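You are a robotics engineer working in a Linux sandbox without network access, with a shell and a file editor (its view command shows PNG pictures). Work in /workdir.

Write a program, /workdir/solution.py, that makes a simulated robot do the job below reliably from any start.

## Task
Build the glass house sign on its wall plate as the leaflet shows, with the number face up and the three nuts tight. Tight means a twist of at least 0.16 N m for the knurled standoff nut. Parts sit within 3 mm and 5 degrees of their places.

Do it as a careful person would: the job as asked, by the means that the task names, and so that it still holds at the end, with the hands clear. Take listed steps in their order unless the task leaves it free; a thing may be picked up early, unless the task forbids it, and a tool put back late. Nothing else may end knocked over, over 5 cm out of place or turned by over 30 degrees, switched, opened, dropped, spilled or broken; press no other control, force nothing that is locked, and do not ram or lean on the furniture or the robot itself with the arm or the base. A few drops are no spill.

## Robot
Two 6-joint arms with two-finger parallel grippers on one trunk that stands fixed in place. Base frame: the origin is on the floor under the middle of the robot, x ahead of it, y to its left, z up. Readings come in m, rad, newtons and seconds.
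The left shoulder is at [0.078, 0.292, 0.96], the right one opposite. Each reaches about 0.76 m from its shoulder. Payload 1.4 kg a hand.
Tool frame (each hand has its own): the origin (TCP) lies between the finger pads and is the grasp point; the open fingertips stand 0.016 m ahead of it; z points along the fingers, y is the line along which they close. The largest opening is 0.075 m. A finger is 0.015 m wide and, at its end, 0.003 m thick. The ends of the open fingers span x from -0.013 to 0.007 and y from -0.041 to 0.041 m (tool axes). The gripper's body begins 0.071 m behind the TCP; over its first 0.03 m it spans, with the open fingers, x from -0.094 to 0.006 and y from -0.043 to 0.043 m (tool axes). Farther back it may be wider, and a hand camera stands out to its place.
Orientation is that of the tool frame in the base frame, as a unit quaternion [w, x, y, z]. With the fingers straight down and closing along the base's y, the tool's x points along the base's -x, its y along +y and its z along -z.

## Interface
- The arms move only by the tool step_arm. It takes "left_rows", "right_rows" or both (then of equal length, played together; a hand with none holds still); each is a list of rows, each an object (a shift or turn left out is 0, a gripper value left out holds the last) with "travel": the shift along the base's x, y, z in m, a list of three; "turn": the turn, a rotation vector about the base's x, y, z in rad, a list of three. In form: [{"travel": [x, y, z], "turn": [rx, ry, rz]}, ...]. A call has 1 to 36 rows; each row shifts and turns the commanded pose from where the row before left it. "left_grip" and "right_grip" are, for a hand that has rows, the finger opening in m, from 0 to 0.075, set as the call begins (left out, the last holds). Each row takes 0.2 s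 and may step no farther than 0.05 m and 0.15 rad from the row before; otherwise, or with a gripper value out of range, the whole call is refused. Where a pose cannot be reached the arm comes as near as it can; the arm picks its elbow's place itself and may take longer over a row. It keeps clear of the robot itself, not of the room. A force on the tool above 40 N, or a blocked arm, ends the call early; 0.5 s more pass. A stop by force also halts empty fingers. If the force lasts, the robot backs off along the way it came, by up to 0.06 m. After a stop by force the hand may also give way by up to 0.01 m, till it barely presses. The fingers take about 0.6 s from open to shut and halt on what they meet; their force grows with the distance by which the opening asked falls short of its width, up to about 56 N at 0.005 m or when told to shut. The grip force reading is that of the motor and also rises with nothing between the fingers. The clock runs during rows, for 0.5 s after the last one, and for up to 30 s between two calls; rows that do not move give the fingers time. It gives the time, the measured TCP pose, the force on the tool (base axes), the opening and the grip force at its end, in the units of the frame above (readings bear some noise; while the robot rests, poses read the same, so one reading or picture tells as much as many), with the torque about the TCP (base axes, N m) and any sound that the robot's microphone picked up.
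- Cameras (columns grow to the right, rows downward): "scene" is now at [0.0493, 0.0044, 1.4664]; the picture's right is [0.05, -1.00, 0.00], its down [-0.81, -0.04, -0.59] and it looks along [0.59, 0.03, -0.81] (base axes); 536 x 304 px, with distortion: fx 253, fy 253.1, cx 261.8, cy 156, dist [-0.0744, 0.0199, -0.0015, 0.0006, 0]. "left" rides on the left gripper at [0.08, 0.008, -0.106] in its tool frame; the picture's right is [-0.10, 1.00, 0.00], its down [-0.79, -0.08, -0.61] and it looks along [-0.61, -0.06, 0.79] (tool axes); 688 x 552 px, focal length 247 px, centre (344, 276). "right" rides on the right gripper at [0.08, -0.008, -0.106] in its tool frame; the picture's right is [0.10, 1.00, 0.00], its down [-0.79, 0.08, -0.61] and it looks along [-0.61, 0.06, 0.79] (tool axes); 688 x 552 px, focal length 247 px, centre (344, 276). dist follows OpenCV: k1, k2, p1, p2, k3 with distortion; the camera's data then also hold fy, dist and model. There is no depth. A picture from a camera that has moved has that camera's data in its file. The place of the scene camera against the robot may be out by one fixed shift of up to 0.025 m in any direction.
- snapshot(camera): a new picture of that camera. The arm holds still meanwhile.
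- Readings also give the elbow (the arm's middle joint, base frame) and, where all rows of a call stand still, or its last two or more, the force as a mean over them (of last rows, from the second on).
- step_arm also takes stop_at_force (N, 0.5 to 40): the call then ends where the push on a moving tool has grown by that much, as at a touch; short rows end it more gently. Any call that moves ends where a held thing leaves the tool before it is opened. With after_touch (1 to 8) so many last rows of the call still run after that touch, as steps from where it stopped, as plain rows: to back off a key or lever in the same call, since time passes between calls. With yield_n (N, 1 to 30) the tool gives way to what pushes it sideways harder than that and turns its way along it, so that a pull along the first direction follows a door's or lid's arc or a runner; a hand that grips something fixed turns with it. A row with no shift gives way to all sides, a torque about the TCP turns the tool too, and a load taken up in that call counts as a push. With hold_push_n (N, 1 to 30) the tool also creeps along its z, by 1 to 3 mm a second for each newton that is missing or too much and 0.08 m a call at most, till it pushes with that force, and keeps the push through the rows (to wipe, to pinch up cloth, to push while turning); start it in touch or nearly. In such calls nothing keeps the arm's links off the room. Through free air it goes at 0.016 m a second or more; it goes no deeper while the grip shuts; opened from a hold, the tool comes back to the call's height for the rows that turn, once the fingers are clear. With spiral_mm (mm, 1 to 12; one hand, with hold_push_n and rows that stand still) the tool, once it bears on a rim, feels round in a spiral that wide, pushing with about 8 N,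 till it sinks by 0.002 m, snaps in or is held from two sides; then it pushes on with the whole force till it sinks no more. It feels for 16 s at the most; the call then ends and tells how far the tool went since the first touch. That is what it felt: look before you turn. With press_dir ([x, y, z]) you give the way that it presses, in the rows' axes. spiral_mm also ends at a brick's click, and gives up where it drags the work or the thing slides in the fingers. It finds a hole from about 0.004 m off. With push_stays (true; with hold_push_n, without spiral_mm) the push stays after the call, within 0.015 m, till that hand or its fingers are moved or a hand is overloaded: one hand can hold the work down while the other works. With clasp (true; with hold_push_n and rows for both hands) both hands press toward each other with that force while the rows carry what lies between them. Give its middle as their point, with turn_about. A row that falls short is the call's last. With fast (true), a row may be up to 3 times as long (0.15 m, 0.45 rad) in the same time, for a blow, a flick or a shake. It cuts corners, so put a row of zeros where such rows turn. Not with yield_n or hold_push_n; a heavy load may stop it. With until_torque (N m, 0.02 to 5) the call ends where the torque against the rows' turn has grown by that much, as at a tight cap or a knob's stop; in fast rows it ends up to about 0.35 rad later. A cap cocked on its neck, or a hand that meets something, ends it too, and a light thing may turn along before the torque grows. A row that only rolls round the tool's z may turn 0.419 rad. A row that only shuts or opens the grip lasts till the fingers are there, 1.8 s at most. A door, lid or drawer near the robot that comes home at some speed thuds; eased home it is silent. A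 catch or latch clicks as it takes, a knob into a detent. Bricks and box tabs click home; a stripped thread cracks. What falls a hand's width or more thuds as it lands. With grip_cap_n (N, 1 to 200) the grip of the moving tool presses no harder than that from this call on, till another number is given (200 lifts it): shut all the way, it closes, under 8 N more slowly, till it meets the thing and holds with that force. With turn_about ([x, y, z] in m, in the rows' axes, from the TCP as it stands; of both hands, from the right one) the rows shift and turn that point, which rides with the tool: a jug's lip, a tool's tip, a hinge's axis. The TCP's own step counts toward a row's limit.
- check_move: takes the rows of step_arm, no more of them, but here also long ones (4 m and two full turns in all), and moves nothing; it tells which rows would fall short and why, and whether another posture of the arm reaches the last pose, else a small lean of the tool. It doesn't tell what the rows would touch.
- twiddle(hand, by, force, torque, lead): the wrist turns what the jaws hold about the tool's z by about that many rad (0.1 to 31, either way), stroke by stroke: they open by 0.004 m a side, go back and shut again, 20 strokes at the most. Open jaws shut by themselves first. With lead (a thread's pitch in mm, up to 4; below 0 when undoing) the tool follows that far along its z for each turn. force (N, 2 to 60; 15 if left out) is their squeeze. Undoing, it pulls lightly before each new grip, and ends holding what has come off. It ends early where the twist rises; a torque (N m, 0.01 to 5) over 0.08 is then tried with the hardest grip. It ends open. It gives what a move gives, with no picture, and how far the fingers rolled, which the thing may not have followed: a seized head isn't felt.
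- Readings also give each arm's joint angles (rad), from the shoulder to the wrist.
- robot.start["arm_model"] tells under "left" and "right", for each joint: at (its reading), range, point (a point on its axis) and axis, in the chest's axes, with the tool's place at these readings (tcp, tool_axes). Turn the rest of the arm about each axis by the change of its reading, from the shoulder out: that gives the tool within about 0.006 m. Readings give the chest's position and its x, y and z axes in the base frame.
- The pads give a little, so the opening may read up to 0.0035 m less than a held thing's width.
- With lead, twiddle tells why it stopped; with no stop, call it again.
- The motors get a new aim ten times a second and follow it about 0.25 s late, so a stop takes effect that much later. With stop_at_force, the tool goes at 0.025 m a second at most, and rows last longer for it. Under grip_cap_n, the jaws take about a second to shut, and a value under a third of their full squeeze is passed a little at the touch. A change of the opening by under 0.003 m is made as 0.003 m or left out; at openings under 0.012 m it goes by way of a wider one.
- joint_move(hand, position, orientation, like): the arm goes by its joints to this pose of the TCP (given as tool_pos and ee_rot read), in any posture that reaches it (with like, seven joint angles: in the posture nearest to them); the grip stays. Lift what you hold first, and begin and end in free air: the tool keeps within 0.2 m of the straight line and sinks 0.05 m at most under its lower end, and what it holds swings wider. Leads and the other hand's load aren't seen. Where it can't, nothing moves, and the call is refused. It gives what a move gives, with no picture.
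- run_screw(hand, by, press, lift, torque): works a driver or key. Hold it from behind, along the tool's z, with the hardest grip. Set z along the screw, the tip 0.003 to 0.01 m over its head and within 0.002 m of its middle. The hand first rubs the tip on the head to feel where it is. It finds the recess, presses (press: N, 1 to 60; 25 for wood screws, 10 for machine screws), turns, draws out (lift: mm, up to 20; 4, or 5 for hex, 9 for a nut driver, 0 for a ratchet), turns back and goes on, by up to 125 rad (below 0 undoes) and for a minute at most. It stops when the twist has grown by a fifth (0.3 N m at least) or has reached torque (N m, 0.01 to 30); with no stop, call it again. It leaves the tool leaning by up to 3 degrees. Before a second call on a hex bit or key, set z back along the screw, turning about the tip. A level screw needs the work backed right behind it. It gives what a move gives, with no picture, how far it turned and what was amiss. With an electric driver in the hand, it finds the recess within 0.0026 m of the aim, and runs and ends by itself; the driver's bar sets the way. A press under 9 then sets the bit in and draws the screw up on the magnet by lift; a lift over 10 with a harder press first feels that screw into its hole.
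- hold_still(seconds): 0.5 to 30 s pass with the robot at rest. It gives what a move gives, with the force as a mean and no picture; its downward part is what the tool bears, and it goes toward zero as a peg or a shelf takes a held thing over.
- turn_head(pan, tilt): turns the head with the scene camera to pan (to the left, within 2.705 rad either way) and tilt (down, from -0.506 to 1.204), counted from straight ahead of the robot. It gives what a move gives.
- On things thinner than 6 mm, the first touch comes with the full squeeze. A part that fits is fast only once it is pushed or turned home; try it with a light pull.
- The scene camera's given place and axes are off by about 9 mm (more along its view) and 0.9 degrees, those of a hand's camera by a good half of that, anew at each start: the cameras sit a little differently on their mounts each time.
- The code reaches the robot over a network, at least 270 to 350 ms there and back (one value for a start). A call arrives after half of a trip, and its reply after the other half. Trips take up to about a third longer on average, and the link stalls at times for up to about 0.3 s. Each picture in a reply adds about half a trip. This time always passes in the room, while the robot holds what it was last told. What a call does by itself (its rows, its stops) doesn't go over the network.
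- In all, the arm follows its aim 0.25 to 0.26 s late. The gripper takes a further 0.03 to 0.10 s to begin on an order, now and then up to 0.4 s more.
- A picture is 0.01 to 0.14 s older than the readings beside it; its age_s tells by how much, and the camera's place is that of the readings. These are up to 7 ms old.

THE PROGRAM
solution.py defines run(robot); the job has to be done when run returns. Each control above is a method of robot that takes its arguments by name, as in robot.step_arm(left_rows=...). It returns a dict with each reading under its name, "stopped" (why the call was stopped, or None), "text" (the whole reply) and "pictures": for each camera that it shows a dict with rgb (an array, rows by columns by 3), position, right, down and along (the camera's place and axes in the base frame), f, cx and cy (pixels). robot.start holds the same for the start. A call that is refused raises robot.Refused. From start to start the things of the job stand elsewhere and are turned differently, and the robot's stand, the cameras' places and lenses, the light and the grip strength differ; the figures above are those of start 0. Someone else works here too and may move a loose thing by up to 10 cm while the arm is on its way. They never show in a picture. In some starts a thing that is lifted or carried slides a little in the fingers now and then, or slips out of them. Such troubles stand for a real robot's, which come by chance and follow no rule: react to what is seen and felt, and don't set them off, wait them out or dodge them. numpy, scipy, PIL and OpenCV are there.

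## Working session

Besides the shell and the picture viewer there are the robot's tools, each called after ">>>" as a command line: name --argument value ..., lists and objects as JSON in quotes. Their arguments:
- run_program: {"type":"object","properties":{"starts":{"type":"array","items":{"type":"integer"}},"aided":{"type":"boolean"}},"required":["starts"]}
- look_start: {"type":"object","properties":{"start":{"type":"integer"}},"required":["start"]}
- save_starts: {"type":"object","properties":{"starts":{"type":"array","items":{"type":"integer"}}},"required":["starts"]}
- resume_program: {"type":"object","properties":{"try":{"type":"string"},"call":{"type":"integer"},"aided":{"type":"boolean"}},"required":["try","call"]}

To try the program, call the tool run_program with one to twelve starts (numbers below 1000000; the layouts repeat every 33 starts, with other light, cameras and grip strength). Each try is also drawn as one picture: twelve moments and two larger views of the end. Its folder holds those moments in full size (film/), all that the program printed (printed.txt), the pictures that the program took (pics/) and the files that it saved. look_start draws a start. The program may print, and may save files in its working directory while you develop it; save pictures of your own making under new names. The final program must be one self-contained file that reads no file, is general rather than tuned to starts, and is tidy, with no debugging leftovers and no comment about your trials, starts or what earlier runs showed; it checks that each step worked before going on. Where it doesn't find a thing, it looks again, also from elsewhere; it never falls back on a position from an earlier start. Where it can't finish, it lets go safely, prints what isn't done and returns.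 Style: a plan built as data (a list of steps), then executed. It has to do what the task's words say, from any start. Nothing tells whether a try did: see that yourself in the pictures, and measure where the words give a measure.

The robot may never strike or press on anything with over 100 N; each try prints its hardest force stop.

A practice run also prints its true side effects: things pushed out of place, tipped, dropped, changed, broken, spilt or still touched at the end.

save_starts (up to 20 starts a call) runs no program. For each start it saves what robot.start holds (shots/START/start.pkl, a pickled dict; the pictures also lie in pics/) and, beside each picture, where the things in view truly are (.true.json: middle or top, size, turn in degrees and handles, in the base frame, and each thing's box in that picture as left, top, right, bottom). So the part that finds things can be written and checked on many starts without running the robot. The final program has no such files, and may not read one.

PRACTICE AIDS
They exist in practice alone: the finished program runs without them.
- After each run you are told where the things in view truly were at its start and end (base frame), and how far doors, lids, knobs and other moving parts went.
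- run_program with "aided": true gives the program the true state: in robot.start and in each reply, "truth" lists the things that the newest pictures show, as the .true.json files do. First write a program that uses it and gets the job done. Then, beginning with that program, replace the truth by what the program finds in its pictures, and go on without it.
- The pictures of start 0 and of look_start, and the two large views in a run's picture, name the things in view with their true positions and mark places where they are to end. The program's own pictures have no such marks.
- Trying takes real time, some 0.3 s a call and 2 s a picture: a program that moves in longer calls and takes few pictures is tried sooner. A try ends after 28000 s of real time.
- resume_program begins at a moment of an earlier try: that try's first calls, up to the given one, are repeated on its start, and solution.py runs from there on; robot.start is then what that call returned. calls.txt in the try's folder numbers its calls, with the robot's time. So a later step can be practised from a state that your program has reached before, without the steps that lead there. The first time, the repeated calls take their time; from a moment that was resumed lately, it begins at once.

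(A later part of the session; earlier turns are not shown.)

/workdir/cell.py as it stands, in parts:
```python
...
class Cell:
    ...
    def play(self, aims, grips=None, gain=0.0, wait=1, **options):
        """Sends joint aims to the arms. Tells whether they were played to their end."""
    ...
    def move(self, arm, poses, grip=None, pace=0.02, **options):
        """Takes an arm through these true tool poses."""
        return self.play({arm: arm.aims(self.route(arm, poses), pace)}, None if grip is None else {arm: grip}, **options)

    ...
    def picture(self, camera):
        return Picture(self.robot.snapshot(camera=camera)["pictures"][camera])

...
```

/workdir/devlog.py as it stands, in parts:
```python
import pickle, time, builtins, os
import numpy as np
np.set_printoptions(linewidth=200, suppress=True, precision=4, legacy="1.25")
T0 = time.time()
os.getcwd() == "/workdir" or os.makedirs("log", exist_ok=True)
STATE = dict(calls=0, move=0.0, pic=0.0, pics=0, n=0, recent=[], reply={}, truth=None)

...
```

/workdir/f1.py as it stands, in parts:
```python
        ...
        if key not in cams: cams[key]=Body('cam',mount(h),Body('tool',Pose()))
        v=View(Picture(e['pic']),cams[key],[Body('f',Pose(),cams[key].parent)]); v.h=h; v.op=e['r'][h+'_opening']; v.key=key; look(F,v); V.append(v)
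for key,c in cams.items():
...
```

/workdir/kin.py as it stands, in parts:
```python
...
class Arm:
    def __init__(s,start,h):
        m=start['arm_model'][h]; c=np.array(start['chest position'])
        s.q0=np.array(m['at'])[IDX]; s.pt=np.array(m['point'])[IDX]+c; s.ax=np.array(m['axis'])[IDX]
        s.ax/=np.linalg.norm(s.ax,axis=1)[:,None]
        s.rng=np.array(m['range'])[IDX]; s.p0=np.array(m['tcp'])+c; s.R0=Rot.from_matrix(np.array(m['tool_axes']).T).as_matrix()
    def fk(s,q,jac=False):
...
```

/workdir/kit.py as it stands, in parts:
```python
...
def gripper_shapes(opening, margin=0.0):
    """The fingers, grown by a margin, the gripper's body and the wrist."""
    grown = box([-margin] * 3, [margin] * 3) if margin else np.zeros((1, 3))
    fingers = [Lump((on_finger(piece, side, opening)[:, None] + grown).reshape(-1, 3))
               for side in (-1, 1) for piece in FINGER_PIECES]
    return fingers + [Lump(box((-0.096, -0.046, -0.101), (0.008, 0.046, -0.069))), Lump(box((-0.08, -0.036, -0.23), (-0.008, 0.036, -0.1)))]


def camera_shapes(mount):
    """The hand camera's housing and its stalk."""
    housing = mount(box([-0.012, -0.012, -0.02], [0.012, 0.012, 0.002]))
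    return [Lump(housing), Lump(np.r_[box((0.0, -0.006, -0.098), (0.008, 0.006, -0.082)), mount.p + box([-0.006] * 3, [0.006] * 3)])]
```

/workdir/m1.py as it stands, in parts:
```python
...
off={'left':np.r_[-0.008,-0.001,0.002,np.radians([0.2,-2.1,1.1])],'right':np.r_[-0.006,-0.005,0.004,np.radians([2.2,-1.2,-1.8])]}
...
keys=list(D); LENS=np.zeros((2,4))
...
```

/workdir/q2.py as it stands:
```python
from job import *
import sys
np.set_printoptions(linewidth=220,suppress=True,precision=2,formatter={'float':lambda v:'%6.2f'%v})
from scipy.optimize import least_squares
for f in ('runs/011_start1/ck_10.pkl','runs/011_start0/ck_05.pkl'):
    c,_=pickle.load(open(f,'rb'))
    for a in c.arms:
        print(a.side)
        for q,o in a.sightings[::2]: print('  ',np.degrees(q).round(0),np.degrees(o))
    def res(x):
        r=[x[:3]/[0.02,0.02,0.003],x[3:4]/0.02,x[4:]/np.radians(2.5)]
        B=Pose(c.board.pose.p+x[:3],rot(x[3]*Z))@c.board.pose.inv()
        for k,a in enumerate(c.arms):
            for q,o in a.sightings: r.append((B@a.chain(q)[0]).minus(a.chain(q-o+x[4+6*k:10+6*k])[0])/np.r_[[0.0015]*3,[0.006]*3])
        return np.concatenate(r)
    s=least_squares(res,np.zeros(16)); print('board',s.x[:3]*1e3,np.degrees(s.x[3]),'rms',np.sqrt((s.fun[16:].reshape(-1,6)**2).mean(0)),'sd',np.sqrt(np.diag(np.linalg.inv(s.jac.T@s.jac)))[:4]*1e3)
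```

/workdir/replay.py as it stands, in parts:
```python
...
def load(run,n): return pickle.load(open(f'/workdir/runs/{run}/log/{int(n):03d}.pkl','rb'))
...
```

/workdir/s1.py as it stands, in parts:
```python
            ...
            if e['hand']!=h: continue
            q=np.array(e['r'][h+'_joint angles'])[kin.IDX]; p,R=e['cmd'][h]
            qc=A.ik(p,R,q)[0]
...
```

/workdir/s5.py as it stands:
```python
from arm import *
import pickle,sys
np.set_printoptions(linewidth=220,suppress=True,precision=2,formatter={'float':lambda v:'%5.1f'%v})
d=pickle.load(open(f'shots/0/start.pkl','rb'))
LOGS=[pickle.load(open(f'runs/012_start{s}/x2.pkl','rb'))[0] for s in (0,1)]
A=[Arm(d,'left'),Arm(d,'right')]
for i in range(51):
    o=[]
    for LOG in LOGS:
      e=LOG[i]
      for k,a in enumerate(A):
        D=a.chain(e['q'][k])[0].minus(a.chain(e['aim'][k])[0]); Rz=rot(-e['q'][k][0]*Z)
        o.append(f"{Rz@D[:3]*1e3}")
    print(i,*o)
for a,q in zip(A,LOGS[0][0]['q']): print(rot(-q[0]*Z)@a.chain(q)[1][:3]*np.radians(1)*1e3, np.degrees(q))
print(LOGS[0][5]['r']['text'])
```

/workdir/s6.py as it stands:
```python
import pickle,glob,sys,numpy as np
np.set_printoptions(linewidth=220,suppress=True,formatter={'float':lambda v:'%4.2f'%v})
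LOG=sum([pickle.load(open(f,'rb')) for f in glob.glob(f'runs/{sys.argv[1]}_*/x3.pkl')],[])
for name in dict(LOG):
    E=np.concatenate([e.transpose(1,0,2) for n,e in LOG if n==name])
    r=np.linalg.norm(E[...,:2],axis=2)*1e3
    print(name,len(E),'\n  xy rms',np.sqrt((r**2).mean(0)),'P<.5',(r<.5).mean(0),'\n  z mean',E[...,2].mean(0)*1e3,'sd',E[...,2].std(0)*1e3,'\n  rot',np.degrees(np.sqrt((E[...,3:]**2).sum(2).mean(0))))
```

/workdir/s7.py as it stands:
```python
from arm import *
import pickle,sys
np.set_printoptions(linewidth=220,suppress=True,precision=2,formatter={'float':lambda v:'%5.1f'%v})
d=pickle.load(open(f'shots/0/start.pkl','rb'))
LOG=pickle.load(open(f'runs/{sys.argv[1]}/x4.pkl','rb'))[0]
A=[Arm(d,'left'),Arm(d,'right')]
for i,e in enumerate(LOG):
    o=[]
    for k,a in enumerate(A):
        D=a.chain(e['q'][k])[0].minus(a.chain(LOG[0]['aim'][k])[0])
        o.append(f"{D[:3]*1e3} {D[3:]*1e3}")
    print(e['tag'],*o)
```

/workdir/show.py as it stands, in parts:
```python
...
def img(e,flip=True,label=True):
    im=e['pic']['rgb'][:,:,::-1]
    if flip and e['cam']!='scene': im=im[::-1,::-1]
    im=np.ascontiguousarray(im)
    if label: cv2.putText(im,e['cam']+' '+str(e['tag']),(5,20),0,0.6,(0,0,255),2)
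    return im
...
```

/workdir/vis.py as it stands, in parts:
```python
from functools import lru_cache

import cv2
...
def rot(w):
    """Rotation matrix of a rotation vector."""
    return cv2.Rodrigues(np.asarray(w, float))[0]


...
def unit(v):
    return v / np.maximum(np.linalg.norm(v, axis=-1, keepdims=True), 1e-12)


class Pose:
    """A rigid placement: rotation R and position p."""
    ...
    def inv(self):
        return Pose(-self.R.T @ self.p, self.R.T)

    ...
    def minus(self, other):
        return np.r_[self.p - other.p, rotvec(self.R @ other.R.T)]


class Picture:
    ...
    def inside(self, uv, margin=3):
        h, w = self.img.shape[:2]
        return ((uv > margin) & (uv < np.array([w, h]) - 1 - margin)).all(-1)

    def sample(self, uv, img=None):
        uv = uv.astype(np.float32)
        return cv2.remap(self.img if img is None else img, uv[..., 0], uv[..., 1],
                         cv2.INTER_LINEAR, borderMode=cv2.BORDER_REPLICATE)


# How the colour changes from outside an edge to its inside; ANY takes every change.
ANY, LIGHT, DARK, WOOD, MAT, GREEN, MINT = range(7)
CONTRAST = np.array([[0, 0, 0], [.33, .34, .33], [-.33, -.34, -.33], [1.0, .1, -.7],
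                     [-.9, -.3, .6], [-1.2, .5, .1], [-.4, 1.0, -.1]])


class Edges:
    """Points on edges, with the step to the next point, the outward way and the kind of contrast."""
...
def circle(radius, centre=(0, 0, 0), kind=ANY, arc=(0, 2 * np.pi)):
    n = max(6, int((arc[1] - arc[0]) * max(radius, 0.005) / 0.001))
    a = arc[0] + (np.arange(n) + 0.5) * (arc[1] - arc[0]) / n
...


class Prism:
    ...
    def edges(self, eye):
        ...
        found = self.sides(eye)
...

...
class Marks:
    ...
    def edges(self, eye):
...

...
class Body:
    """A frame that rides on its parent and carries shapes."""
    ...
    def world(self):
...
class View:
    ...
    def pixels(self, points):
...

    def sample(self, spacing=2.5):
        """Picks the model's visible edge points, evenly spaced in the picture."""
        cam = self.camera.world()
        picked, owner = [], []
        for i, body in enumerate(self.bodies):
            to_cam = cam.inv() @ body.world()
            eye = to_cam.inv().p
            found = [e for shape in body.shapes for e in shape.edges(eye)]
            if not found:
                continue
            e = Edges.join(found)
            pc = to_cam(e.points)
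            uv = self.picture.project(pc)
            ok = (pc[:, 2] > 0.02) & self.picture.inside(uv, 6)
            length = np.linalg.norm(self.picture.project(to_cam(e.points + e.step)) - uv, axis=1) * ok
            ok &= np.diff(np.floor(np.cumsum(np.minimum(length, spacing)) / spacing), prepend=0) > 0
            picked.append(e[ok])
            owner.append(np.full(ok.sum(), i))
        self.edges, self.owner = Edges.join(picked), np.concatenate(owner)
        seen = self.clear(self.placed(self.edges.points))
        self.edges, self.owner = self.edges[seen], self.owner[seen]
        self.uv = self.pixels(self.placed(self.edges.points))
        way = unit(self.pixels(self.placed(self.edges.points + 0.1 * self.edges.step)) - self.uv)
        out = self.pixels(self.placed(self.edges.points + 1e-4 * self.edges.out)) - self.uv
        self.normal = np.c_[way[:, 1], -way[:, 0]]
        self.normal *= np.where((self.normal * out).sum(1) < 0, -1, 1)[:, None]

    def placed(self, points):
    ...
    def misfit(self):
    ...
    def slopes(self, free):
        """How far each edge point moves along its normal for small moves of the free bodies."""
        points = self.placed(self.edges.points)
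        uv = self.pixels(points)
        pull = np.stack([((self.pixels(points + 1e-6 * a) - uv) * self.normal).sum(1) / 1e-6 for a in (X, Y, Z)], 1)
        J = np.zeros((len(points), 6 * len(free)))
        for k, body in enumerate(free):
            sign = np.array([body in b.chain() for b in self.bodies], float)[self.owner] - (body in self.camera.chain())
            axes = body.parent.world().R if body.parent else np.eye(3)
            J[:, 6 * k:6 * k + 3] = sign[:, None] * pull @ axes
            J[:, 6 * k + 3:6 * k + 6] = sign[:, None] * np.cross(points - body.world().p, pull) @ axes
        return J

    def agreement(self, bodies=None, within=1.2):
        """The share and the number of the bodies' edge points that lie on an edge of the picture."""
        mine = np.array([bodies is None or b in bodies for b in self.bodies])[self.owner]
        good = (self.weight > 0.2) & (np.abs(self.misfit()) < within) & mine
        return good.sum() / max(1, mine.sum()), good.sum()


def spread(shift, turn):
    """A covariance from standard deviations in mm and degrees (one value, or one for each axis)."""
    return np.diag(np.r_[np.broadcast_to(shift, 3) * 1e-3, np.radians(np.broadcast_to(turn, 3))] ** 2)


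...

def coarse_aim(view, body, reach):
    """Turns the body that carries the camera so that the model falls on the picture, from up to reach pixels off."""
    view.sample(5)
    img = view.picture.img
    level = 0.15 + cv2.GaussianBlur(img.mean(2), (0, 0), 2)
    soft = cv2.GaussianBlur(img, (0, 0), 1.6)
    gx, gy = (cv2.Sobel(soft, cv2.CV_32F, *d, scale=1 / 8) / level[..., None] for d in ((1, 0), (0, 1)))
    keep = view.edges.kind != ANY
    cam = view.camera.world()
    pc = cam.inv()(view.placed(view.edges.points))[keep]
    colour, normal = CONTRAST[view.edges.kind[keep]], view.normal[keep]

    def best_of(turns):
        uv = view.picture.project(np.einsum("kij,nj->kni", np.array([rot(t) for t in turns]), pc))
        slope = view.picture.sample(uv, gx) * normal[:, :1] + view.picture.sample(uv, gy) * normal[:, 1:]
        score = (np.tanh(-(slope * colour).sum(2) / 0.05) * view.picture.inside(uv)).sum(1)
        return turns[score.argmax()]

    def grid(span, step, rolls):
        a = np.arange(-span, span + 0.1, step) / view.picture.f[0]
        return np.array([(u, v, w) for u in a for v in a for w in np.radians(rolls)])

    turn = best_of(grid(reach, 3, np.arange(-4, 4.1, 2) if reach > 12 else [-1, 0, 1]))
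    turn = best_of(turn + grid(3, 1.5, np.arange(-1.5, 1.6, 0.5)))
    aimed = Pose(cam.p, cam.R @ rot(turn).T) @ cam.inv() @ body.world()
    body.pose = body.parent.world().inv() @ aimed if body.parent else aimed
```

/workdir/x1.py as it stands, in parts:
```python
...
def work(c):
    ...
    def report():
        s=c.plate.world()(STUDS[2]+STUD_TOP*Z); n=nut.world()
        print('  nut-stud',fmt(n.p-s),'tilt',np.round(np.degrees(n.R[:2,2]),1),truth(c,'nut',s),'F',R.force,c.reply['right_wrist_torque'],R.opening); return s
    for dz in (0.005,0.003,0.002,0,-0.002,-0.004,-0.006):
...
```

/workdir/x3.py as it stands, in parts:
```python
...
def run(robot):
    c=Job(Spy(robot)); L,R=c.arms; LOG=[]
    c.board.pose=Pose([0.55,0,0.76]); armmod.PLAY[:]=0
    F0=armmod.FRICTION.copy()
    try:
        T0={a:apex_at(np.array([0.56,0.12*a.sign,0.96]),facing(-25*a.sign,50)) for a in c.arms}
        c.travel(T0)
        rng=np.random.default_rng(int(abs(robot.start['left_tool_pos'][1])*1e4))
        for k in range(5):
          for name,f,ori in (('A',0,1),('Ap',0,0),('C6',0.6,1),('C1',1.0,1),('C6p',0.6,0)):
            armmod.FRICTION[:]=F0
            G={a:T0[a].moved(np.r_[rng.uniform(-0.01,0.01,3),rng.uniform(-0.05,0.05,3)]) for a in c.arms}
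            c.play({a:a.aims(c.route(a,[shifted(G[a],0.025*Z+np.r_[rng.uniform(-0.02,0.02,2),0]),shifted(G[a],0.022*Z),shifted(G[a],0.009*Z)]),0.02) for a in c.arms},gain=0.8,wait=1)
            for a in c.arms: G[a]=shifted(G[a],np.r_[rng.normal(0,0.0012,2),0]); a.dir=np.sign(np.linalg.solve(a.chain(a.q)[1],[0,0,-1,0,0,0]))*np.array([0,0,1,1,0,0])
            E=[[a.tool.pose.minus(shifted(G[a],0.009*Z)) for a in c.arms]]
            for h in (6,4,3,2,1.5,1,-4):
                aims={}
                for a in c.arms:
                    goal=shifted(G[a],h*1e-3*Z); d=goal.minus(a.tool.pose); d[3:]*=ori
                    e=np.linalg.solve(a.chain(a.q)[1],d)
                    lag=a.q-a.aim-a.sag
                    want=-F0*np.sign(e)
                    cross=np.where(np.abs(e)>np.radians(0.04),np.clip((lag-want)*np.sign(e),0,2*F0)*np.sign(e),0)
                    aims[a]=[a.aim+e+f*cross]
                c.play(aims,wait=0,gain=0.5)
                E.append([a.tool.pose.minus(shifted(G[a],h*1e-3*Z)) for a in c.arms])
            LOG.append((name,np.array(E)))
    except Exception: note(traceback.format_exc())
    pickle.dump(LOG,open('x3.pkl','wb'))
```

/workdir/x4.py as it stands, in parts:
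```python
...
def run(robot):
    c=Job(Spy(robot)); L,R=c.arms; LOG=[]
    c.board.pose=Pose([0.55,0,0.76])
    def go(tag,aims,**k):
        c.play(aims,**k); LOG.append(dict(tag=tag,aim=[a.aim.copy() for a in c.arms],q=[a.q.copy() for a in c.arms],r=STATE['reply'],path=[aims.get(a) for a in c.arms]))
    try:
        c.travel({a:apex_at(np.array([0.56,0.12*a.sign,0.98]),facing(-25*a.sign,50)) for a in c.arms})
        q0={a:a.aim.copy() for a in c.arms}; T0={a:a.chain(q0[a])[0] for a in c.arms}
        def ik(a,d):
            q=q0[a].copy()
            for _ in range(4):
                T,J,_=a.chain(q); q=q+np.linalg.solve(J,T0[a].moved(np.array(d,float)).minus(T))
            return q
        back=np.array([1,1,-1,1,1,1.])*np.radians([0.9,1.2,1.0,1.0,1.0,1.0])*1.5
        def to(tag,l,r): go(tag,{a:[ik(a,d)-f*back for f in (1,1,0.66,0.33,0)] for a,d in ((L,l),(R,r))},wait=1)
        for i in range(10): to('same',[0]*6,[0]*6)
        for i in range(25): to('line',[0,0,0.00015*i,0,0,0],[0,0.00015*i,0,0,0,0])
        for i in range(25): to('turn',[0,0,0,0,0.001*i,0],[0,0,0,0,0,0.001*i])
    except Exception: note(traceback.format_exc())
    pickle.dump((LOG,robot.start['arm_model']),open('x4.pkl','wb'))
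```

```bash
cd /workdir && mkdir -p old && cp vis.py kit.py arm.py cell.py job.py devlog.py replay.py old/ && mv dev.py f0.py f1.py feas2.py k1.py kin.py m1.py s1.py s2.py s3.py s4.py s5.py s6.py s7.py t1.py vis_old.py ws.py ws2.py x2.py x3.py x4.py q2.py old/ && sed -i '/^import dev$/d' m0.py && python - <<'EOF'
s=open('vis.py').read()
s=s.replace('''from functools import lru_cache
''','''from functools import cached_property, lru_cache
from itertools import product
''')
s=s.replace('''import numpy as np
from scipy.ndimage import gaussian_filter1d
from scipy.spatial import ConvexHull
''','''import numpy as np
from scipy.ndimage import gaussian_filter1d
from scipy.spatial import ConvexHull
from scipy.spatial.transform import Rotation
''')
s=s.replace('''                         cv2.INTER_LINEAR, borderMode=cv2.BORDER_REPLICATE)

''','''                         cv2.INTER_LINEAR, borderMode=cv2.BORDER_REPLICATE)

    @cached_property
    def gradients(self):
        """The slopes of the colours along rows and columns, relative to the brightness there."""
        level = 0.15 + cv2.GaussianBlur(self.img.mean(2), (0, 0), 2)
        soft = cv2.GaussianBlur(self.img, (0, 0), 1.2)
        return [cv2.Sobel(soft, cv2.CV_32F, *d, scale=1 / 8) / level[..., None] for d in ((1, 0), (0, 1))]

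''')
s=s.replace('''    def sample(self, spacing=2.5):
        """Picks the model's visible edge points, evenly spaced in the picture."""
        cam = self.camera.world()
        picked, owner = [], []
        for i, body in enumerate(self.bodies):
            to_cam = cam.inv() @ body.world()
            eye = to_cam.inv().p
            found = [e for shape in body.shapes for e in shape.edges(eye)]
            if not found:
                continue
''','''    def sample(self, spacing=2.5, only=None):
        """Picks the model's visible edge points, evenly spaced in the picture."""
        cam = self.camera.world()
        picked, owner = [circle(0.01)[:0]], [np.zeros(0, int)]
        for i, body in enumerate(self.bodies):
            to_cam = cam.inv() @ body.world()
            eye = to_cam.inv().p
            found = [e for shape in body.shapes for e in shape.edges(eye)] if only is None or body in only else []
            if not found:
                continue
''')
s=s.replace('''            sign = np.array([body in b.chain() for b in self.bodies], float)[self.owner] - (body in self.camera.chain())
            axes''','''            sign = np.array([body in b.chain() for b in self.bodies], float)[self.owner] - (body in self.camera.chain())
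            if not sign.any():
                continue
            axes''')
s=s[:s.index('def coarse_aim')]+'''def lattice(*axes):
    """All sums of one move from each axis. An axis is (direction, span, step); a direction has six numbers."""
    lines = [np.outer(np.arange(-round(span / step), round(span / step) + 1) * step, way) for way, span, step in axes]
    return np.array([np.sum(moves, 0) for moves in product(*lines)])


def slide(way):
    return np.r_[way, 0, 0, 0]


def turn(way):
    return np.r_[0, 0, 0, way]


def scan(views, body, moves, pivot=None, spacing=3.0, toll=0.0):
    """Gives the body the one of these moves (world axes, turns about the pivot) that best lays the model on the pictures.

    The longest move pays the toll. Returns the score, of which 1 is the most."""
    pivot = body.world().p if pivot is None else pivot
    R = Rotation.from_rotvec(moves[:, 3:]).as_matrix()
    shift = pivot + moves[:, :3] - R @ pivot
    score, count = np.zeros(len(moves)), 0
    for view in views:
        carried = body in view.camera.chain()
        view.sample(spacing, [b for b in view.bodies if (body in b.chain()) != carried])
        if not len(view.uv):
            continue
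        points, kind = view.placed(view.edges.points), view.edges.kind
        for part in np.array_split(np.arange(len(moves)), len(moves) * len(points) // 200000 + 1):
            if carried:
                uv = view.pixels((points - shift[part, None]) @ R[part])
            else:
                uv = view.pixels(points @ R[part].transpose(0, 2, 1) + shift[part, None])
            slope = sum(view.picture.sample(uv, g) * n[:, None] for g, n in zip(view.picture.gradients, view.normal.T))
            strength = np.where(kind == ANY, np.linalg.norm(slope, axis=2) / 1.73, -(slope * CONTRAST[kind]).sum(2))
            score[part] += (np.tanh(strength / 0.06) * view.picture.inside(uv)).sum(1)
        count += len(points)
    score = score / max(count, 20)
    best = (score - toll * np.linalg.norm(moves / np.maximum(np.abs(moves).max(0), 1e-9), axis=1)).argmax()
    if count:
        moved = Pose(shift[best], R[best]) @ body.world()
        body.pose = body.parent.world().inv() @ moved if body.parent else moved
    return score[best]


def aim_camera(view, body, reach):
    """Turns the body that carries the camera so that the model falls on the picture, from up to reach pixels off."""
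    cam, pixel = view.camera.world(), 1 / view.picture.f[0]
    right, down, along = (turn(axis) for axis in cam.R.T)
    for span, step, roll in ((reach, 3, 0.1 * reach), (3, 1.5, 1.5)):
        score = scan([view], body, lattice((right, span * pixel, step * pixel), (down, span * pixel, step * pixel),
                                           (along, np.radians(roll), np.radians(step / 2))), cam.p, 7)
    return score


def agreement(views, bodies=None):
    """The share of the bodies' edge points that lie on an edge of the pictures; None where too little is in view."""
    good = np.concatenate([view.hits(bodies) for view in views])
    return good.mean() if len(good) >= 12 else None
'''
a=s.index('    def agreement(self'); b=s.index('def spread')
s=s[:a]+'''    def hits(self, bodies=None):
        """For each edge point of these bodies, whether it lies on an edge of the picture."""
        mine = np.array([bodies is None or b in bodies for b in self.bodies])[self.owner]
        return ((self.weight > 0.2) & (np.abs(self.misfit()) < 1.2))[mine]


'''+s[b:]
open('vis.py','w').write(s)
EOF
cat > arm.py <<'EOF'
from kit import *

JOINTS = [0, 1, 3, 4, 5, 6]
FRICTION = np.radians([0.16, 0.33, 0.27, 0.24, 0.22, 0.2])
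PLAY = np.radians([0.13, 0, 0, 0, 0, 0])
OPEN = 0.075


def facing(yaw, pitch, roll=0.0):
    """The tool's axes: fingers leaning by pitch from straight down, toward yaw (degrees)."""
    yaw, pitch, roll = np.radians([yaw, pitch, roll])
    return rot(yaw * Z) @ rot(-pitch * Y) @ np.diag([-1.0, 1, -1]) @ rot(roll * Z)


class Arm:
    """One arm: its kinematics, and what pictures have shown of the error in its readings.

    The joints are soft: each comes to rest off its aim by its sag, give or take its friction."""

    def __init__(self, start, side):
        self.side, self.sign = side, 1 if side == "left" else -1
        model, chest = start["arm_model"][side], np.array(start["chest position"])
        self.zero, self.limits = np.array(model["at"])[JOINTS], np.array(model["range"])[JOINTS]
        self.pivots, self.axes = np.array(model["point"])[JOINTS] + chest, unit(np.array(model["axis"])[JOINTS])
        u, _, vt = np.linalg.svd(np.array(model["tool_axes"]).T)
        self.tip = Pose(model["tcp"] + chest, u @ vt)
        self.sightings, self.leftovers = [], None
        self.offset, self.stand, self.sag, self.slack = np.zeros(6), np.zeros(3), np.zeros(6), np.zeros(6)
        self.tool = Body(side, Pose(), doubt=spread(25, 4))
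        along = unit(np.array([-0.609, -0.06 * self.sign, 0.791]))
        down = unit(np.cross(along, [-0.098 * self.sign, 0.995, 0]))
        self.camera = Body("camera", Pose([0.0797, 0.008 * self.sign, -0.106], np.c_[np.cross(down, along), down, along]), self.tool)
        self.fittings = camera_shapes(self.camera.pose)
        self.q = np.array(start[side + "_joint angles"])[JOINTS]
        self.read(start)
        self.aim = self.q.copy()

    def nominal(self, q):
        """The tool's pose at these joint angles as the robot reckons it, and its Jacobian."""
        R, p, pivots, axes = np.eye(3), np.zeros(3), [], []
        for pivot, axis, angle in zip(self.pivots, self.axes, q - self.zero):
            pivots.append(R @ pivot + p)
            axes.append(R @ axis)
            R = R @ rot(axis * angle)
            p = pivots[-1] - R @ pivot
        pose = Pose(p, R) @ self.tip
        return pose, np.r_[np.cross(axes, pose.p - pivots).T, np.transpose(axes)]

    def chain(self, q):
        """The tool's true pose at these joint readings, and its Jacobian."""
        pose, J = self.nominal(q + self.offset)
        error = slide(self.stand)
        if self.leftovers:
            places, errors, last = self.leftovers
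            distance = ((places - q) ** 2).sum(1)
            w = 1 / (0.15 ** 2 + distance) ** 2
            error = error + w @ errors / (w.sum() + 10) + last * np.exp(-distance[-1] / 0.4 ** 2)
        return pose.moved(error), J

    def sighted(self):
        """Keeps what a picture has shown of the tool's true pose, and fits the joints' offsets and the arm's stand anew."""
        here = self.now()
        self.sightings = [s for s in self.sightings if np.linalg.norm(s[0] - here) > 0.1] + [(here, self.tool.pose)]
        noise = np.repeat([0.0012, 0.005], 3)
        prior = 1 / np.r_[np.full(6, np.radians(2.5)), 0.025, 0.025, 0.012]
        self.leftovers = None
        for _ in range(2):
            A, b = [np.diag(prior)], [-prior * np.r_[self.offset, self.stand]]
            for q, seen in self.sightings:
                pose, J = self.chain(q)
                A.append(np.c_[J, np.eye(6, 3)] / noise[:, None])
                b.append(seen.minus(pose) / noise)
            step = np.linalg.lstsq(np.concatenate(A), np.concatenate(b), rcond=None)[0]
            self.offset, self.stand = self.offset + step[:6], self.stand + step[6:]
        errors = np.array([seen.minus(self.chain(q)[0]) for q, seen in self.sightings])
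        self.leftovers = [np.array([q for q, _ in self.sightings]), errors, np.zeros(6)]
        self.leftovers[2] = self.tool.pose.minus(self.chain(here)[0])

    def now(self):
        """The joint readings, with the play between motor and link."""
        return self.q + self.slack

    def read(self, reply):
        """Takes in new readings; the tool's position has finer digits than the joint angles."""
        q = np.array(reply[self.side + "_joint angles"])[JOINTS]
        pose, J = self.nominal(q)
        q = q + J[:3].T @ np.linalg.solve(J[:3] @ J[:3].T + 0.003 * np.eye(3), reply[self.side + "_tool_pos"] - pose.p)
        way = np.linalg.norm(q - self.q)
        far = 0.3 if len(self.sightings) > 3 else 0.8
        self.tool.doubt = self.tool.doubt + J @ J.T * np.radians(0.02 + 0.08 * min(way / 0.01, 1) + far * min(way, 1)) ** 2
        self.slack = np.clip(self.slack - (q - self.q), -PLAY, PLAY)
        self.q, self.opening = q, reply[self.side + "_opening"]
        self.force, self.torque = np.array(reply[self.side + "_force"]), np.array(reply[self.side + "_wrist_torque"])
        self.tool.pose, self.tool.shapes = self.chain(self.now())[0], gripper_shapes(round(self.opening, 3), 0.0012)

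    def solve(self, pose, q=None):
        """Joint angles for a tool pose, and by how much (rad) they keep inside their limits."""
        q = self.now() if q is None else q
        scale = np.repeat([1, 0.2], 3)
        for _ in range(25):
            now, J = self.chain(q)
            miss = pose.minus(now) * scale
            if np.linalg.norm(miss) < 5e-5:
                return q, min((q - self.limits[:, 0]).min(), (self.limits[:, 1] - q).min())
            J = J * scale[:, None]
            step = np.linalg.solve(J.T @ J + 1e-5 * np.eye(6), J.T @ miss)
            q = q + step * min(1, 0.5 / np.abs(step).max())
        return q, -1.0

    def aims(self, path, pace):
        """Joint aims, one a row, that take the arm through these joint angles in spite of friction and play."""
        aims, last = [self.aim], self.now()
        for q in path:
            end = q - self.sag + (FRICTION + PLAY) * np.clip((q - last) / np.radians(0.15), -1, 1)
            step = self.nominal(end)[0].minus(self.nominal(aims[-1])[0])
            n = int(max(np.linalg.norm(step[:3]) / pace, np.linalg.norm(step[3:]) / 0.14, np.abs(end - aims[-1]).max() / 0.2)) + 1
            aims += list(np.linspace(aims[-1], end, n + 1)[1:])
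            last = q
        return aims[1:]

    def nudged(self, move, touching=False):
        """The aim that makes a small move. A joint that turns back has first to cross its friction and play;
        in touch, that can be told only of the shoulder's upright joint."""
        J = self.chain(self.now())[1] * np.repeat([1, 0.2], 3)[:, None]
        step = np.linalg.solve(J.T @ J + 2e-4 * np.eye(6), J.T @ (move * np.repeat([1, 0.2], 3)))
        way = np.sign(step) * (np.abs(step) > np.radians(0.04))
        idle = np.clip((self.q - self.aim - self.sag) * way + FRICTION, 0, 2 * FRICTION) + self.slack * way + PLAY
        return self.aim + step + 0.5 * way * idle * (PLAY > 0 if touching else 1)

    def rows(self, aims):
        """The rows for step_arm that lead through these aims."""
        rows, last = [], self.aim
        for aim in aims:
            for n in range(1, 30):
                poses = [self.nominal(q)[0] for q in np.linspace(last, aim, n + 1)]
                steps = [b.minus(a) for a, b in zip(poses, poses[1:])]
                if all(np.linalg.norm(s[:3]) < 0.0495 and np.linalg.norm(s[3:]) < 0.149 for s in steps):
                    break
            rows += [{"travel": s[:3].tolist(), "turn": s[3:].tolist()} for s in steps]
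            last = aim
        return rows

    def learn(self, way, gain):
        """Updates the joints' sag from where they came to rest after a free move that ended this way."""
        lag = self.q - self.aim
        sag = np.where(np.abs(way) > np.radians(0.08), lag + FRICTION * np.sign(way), np.clip(self.sag, lag - FRICTION, lag + FRICTION))
        self.sag = self.sag + gain * (sag - self.sag)

    def bearing(self, point):
        """The way from the shoulder to a point, in degrees."""
        return np.degrees(np.arctan2(*(point - self.pivots[0])[1::-1]))

    def room(self, poses, enough=0.0):
        """How far (rad) the joints keep inside their limits at these poses; it gives up once that is not enough."""
        q, least = np.array([0, 0.5, 1.8, -0.2, 1.57, 0]), 1.0
        for pose in poses:
            q, room = self.solve(pose, q)
            least = min(least, room)
            if least <= enough:
                break
        return least

    def eased(self, pose, pivot):
        """The pose, leaned about a pivot by as little as brings it within reach."""
        across = rot(np.radians(self.bearing(pose([0, 0, -0.186]))) * Z) @ Y
        for lean in sorted(np.radians(np.arange(-10, 10.1, 0.5)), key=abs):
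            leaned = Pose(pivot, rot(lean * across)) @ Pose(-pivot) @ pose
            if self.room([leaned]) > 0.015:
                return leaned
        return pose
EOF
cat feas.py; python - <<'EOF'
import pickle,numpy as np
d=pickle.load(open('/workdir/shots/0/start.pkl','rb'))
print(np.degrees(d['arm_model']['left']['range']).round(0).tolist()); print(d['arm_model']['left']['point']); print(d.keys())
EOF
```

```text
from job import *
import job,json,sys
job.note=lambda *a: out.append(' '.join(map(str,a)))
class R: pass
def cell(s,off=None):
    r=R(); r.start=pickle.load(open(f'shots/{s}/start.pkl','rb')); c=Job(r)
    T=sum([json.load(open(f'shots/{s}/pics/000_{k}.true.json'))['things'] for k in('scene','left','right')],[])
    C=np.array([t for t in T if 'green' in t['name']][0]['centre'])-[0.02,0.235,0.062]; C[2]=0.76; c.board.pose=Pose(C)
    for a in c.arms:
        a.q=a.solve(c.park(a),a.q)[0]
        a.sightings=[(a.q,np.zeros(6) if off is None else off())]
    return c
if __name__=='__main__':
  seen=set(); rng=np.random.default_rng(int(sys.argv[1]))
  for s in range(33):
    c=cell(s,(lambda:np.radians(rng.normal(size=6)*[1,1.5,2,2.5,1.5,1.5])) if int(sys.argv[1]) else None); key=tuple(c.board.pose.p.round(2))
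    if key in seen: continue
    seen.add(key); out=[]; t=time.time()
    for kind in ('long','green','short','clear','bush','nut'):
        out.append('|'+kind)
        for i,part in enumerate(sorted([p for p in c.parts if p.name==kind],key=lambda p:abs(p.pose.p[1]))):
            try:
                if kind in POSTS:
                    arm,hold,clear=c.plan_disc(part); g=c.plate.world()@Pose(SEAT[kind]*Z)@hold
                    part.parent=arm.tool; part.pose=hold.inv()
                    c.watch_pose(arm,[shifted(g,0.05*Z),g],c.plate.world()(STUD_TOP*Z),0.12)
                else:
                    arm,pitch,take,put,rel=c.plan_grasp(part,i); out.append(f'{arm.side[0]}{pitch}'+('' if rel==RELEASE[kind][0] else '^'))
                    n=len(out); P=[apex_at(c.stud(i,STUD_TOP+d),facing(put,pitch)) for d in(0.026,-0.01)]
                    c.watch_pose(arm,P,c.stud(i,STUD_TOP),0.045); out[n]=out[n].split()[2].replace('85','')
            except Stuck as e: out.append('FAIL:'+str(e)[:22])
            part.parent=c.plate; part.pose=Pose(SEAT[kind]*Z+(0 if kind in POSTS else STUDS[i]))
    print(s,key[:2],' '.join(out).replace('plan ','').replace('  watch',''),round(time.time()-t))
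[[-148.0, 173.0], [-88.0, 118.0], [0.0, 0.0], [2.0, 175.0], [-88.0, 88.0], [2.0, 178.0], [-118.0, 118.0]]
[[0.06, 0.3, -0.0409], [0.0783, 0.292, 0.0], [0.0783, 0.292, 0.0], [0.0947, 0.2849, 0.2634], [0.3225, 0.1859, 0.3072], [0.3586, 0.1702, 0.2331], [0.3224, 0.1861, 0.1979]]
dict_keys(['stopped', 'text', 'time', 'left_tool_pos', 'left_ee_rot', 'left_force', 'left_wrist_torque', 'left_opening', 'left_gripper_force', 'left_joint angles', 'left_elbow', 'right_tool_pos', 'right_ee_rot', 'right_force', 'right_wrist_torque', 'right_opening', 'right_gripper_force', 'right_joint angles', 'right_elbow', 'chest position', 'chest axes', 'head pan, tilt', 'pictures', 'arm_model'])
```

```bash
cd /workdir && export OMP_NUM_THREADS=1; cat > q3.py <<'EOF'
from arm import *
import pickle
np.set_printoptions(linewidth=220,suppress=True,precision=2)
d=pickle.load(open(f'shots/0/start.pkl','rb'))
A=[Arm(d,'left'),Arm(d,'right')]
for s in (0,1):
  LOG=pickle.load(open(f'runs/012_start{s}/x2.pkl','rb'))[0]
  for k,a in enumerate(A):
    lag=np.array([e['q'][k]-e['aim'][k] for e in LOG]); tau=np.array([a.nominal(e['q'][k])[1].T@np.r_[e['r'][a.side+'_force'],e['r'][a.side+'_wrist_torque']] for e in LOG])
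    print(s,a.side,'K',np.array([np.polyfit(lag[:,j],tau[:,j],1)[0] for j in range(6)]),'corr',np.array([np.corrcoef(lag[:,j],tau[:,j])[0,1] for j in range(6)]),'tau sd',tau.std(0))
for run,ns in (('011_start1',(28,29,30,31,32,35,69,70,71)),('011_start0',(31,32,33,34))):
  for n in ns:
    e=pickle.load(open(f'runs/{run}/log/{n:03d}.pkl','rb')); a=A[n>60]; r=e['reply']; q=np.array(r[a.side+'_joint angles'])[JOINTS]
    print(run,n,e['tag'],r[a.side+'_force'],r[a.side+'_wrist_torque'],a.nominal(q)[1].T@np.r_[r[a.side+'_force'],r[a.side+'_wrist_torque']], np.degrees(q).round())
EOF
python q3.py
```

```text
0 left K [-29.35  76.91  11.91 -21.72  -3.61   4.75] corr [-0.15  0.52  0.08 -0.2  -0.14  0.51] tau sd [0.29 0.52 0.87 0.54 0.09 0.04]
0 right K [ 37.44  16.82 -25.29  20.46  -5.54   4.53] corr [ 0.27  0.15 -0.16  0.13 -0.17  0.29] tau sd [0.34 0.48 0.92 0.6  0.1  0.05]
1 left K [ 16.12  30.47  51.54 -38.01  -0.64   5.45] corr [ 0.08  0.24  0.3  -0.35 -0.02  0.56] tau sd [0.29 0.46 0.79 0.5  0.1  0.05]
1 right K [50.24 16.06 -3.83  0.09 -6.85  5.05] corr [ 0.4   0.13 -0.03  0.   -0.3   0.3 ] tau sd [0.31 0.43 0.75 0.48 0.09 0.04]
011_start1 28 disc at [-0.7, -1.6, -1.2] [0.02, -0.04, 0.01] [ 0.79  0.63  0.45  0.09 -0.24 -0.09] [-16.  68. 107. -87.  27.  89.]
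011_start1 29 disc shut [0.6, -0.2, 2.6] [0.06, 0.11, -0.02] [ 0.1  -1.12 -0.54 -0.2   0.07  0.15] [-16.  68. 107. -87.  27.  89.]
011_start1 30 disc over [-1.7, -0.1, -0.1] [0.06, -0.02, 0.03] [ 0.47  0.14  0.4   0.02 -0.23 -0.06] [ 17.  49. 119. -78.  60.  87.]
011_start1 31 disc align [-1.3, 1.4, 0.4] [0.08, -0.03, 0.01] [-0.32 -0.11  0.24 -0.1  -0.07 -0.06] [ 17.  52. 118. -82.  60.  88.]
011_start1 32 disc down [-1.4, 0.4, -0.9] [0.07, -0.02, 0.03] [ 0.16  0.57  0.59  0.16 -0.16 -0.1 ] [ 17.  55. 116. -84.  59.  88.]
011_start1 35 disc done [-0.8, 0.2, -0.1] [0.03, -0.04, -0.03] [ 0.13  0.1   0.17 -0.03 -0.14 -0.05] [ 12.  63. 106. -84.  54.  89.]
011_start1 69 disc at [-0.6, -0.1, 0.8] [0.01, 0.01, 0.0] [-0.04 -0.26 -0.02 -0.04 -0.09  0.05] [-20.  71.  94. -75.  11.  86.]
011_start1 70 disc shut [-1.6, -0.5, 0.0] [-0.06, 0.0, 0.07] [-0.16  0.16  0.28 -0.02 -0.31 -0.03] [-20.  71.  94. -75.  11.  86.]
011_start1 71 disc over [-1.4, 0.8, 0.4] [-0.16, -0.03, -0.03] [ 0.68 -0.12  0.17 -0.06 -0.24 -0.08] [ 10.  51. 113. -74.  40.  86.]
011_start0 31 disc at [-1.3, -0.5, 0.8] [0.0, 0.05, 0.0] [ 0.28 -0.16  0.13 -0.02 -0.24  0.07] [-18.  76.  80. -63.  22.  87.]
011_start0 32 disc shut [-0.5, 0.4, 0.7] [-0.05, -0.06, -0.06] [-0.16 -0.35 -0.14 -0.11 -0.12  0.01] [-17.  76.  80. -63.  22.  87.]
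011_start0 33 disc over [-1.5, -0.4, -0.8] [0.13, 0.08, -0.06] [ 0.64  0.65  0.67  0.27 -0.3  -0.06] [ 10.  57.  98. -59.  50.  87.]
011_start0 34 disc align [-2.5, 1.3, -0.3] [0.08, 0.04, 0.03] [-0.12  0.41  0.71  0.13 -0.26 -0.04] [ 11.  58.  98. -63.  50.  89.]
```

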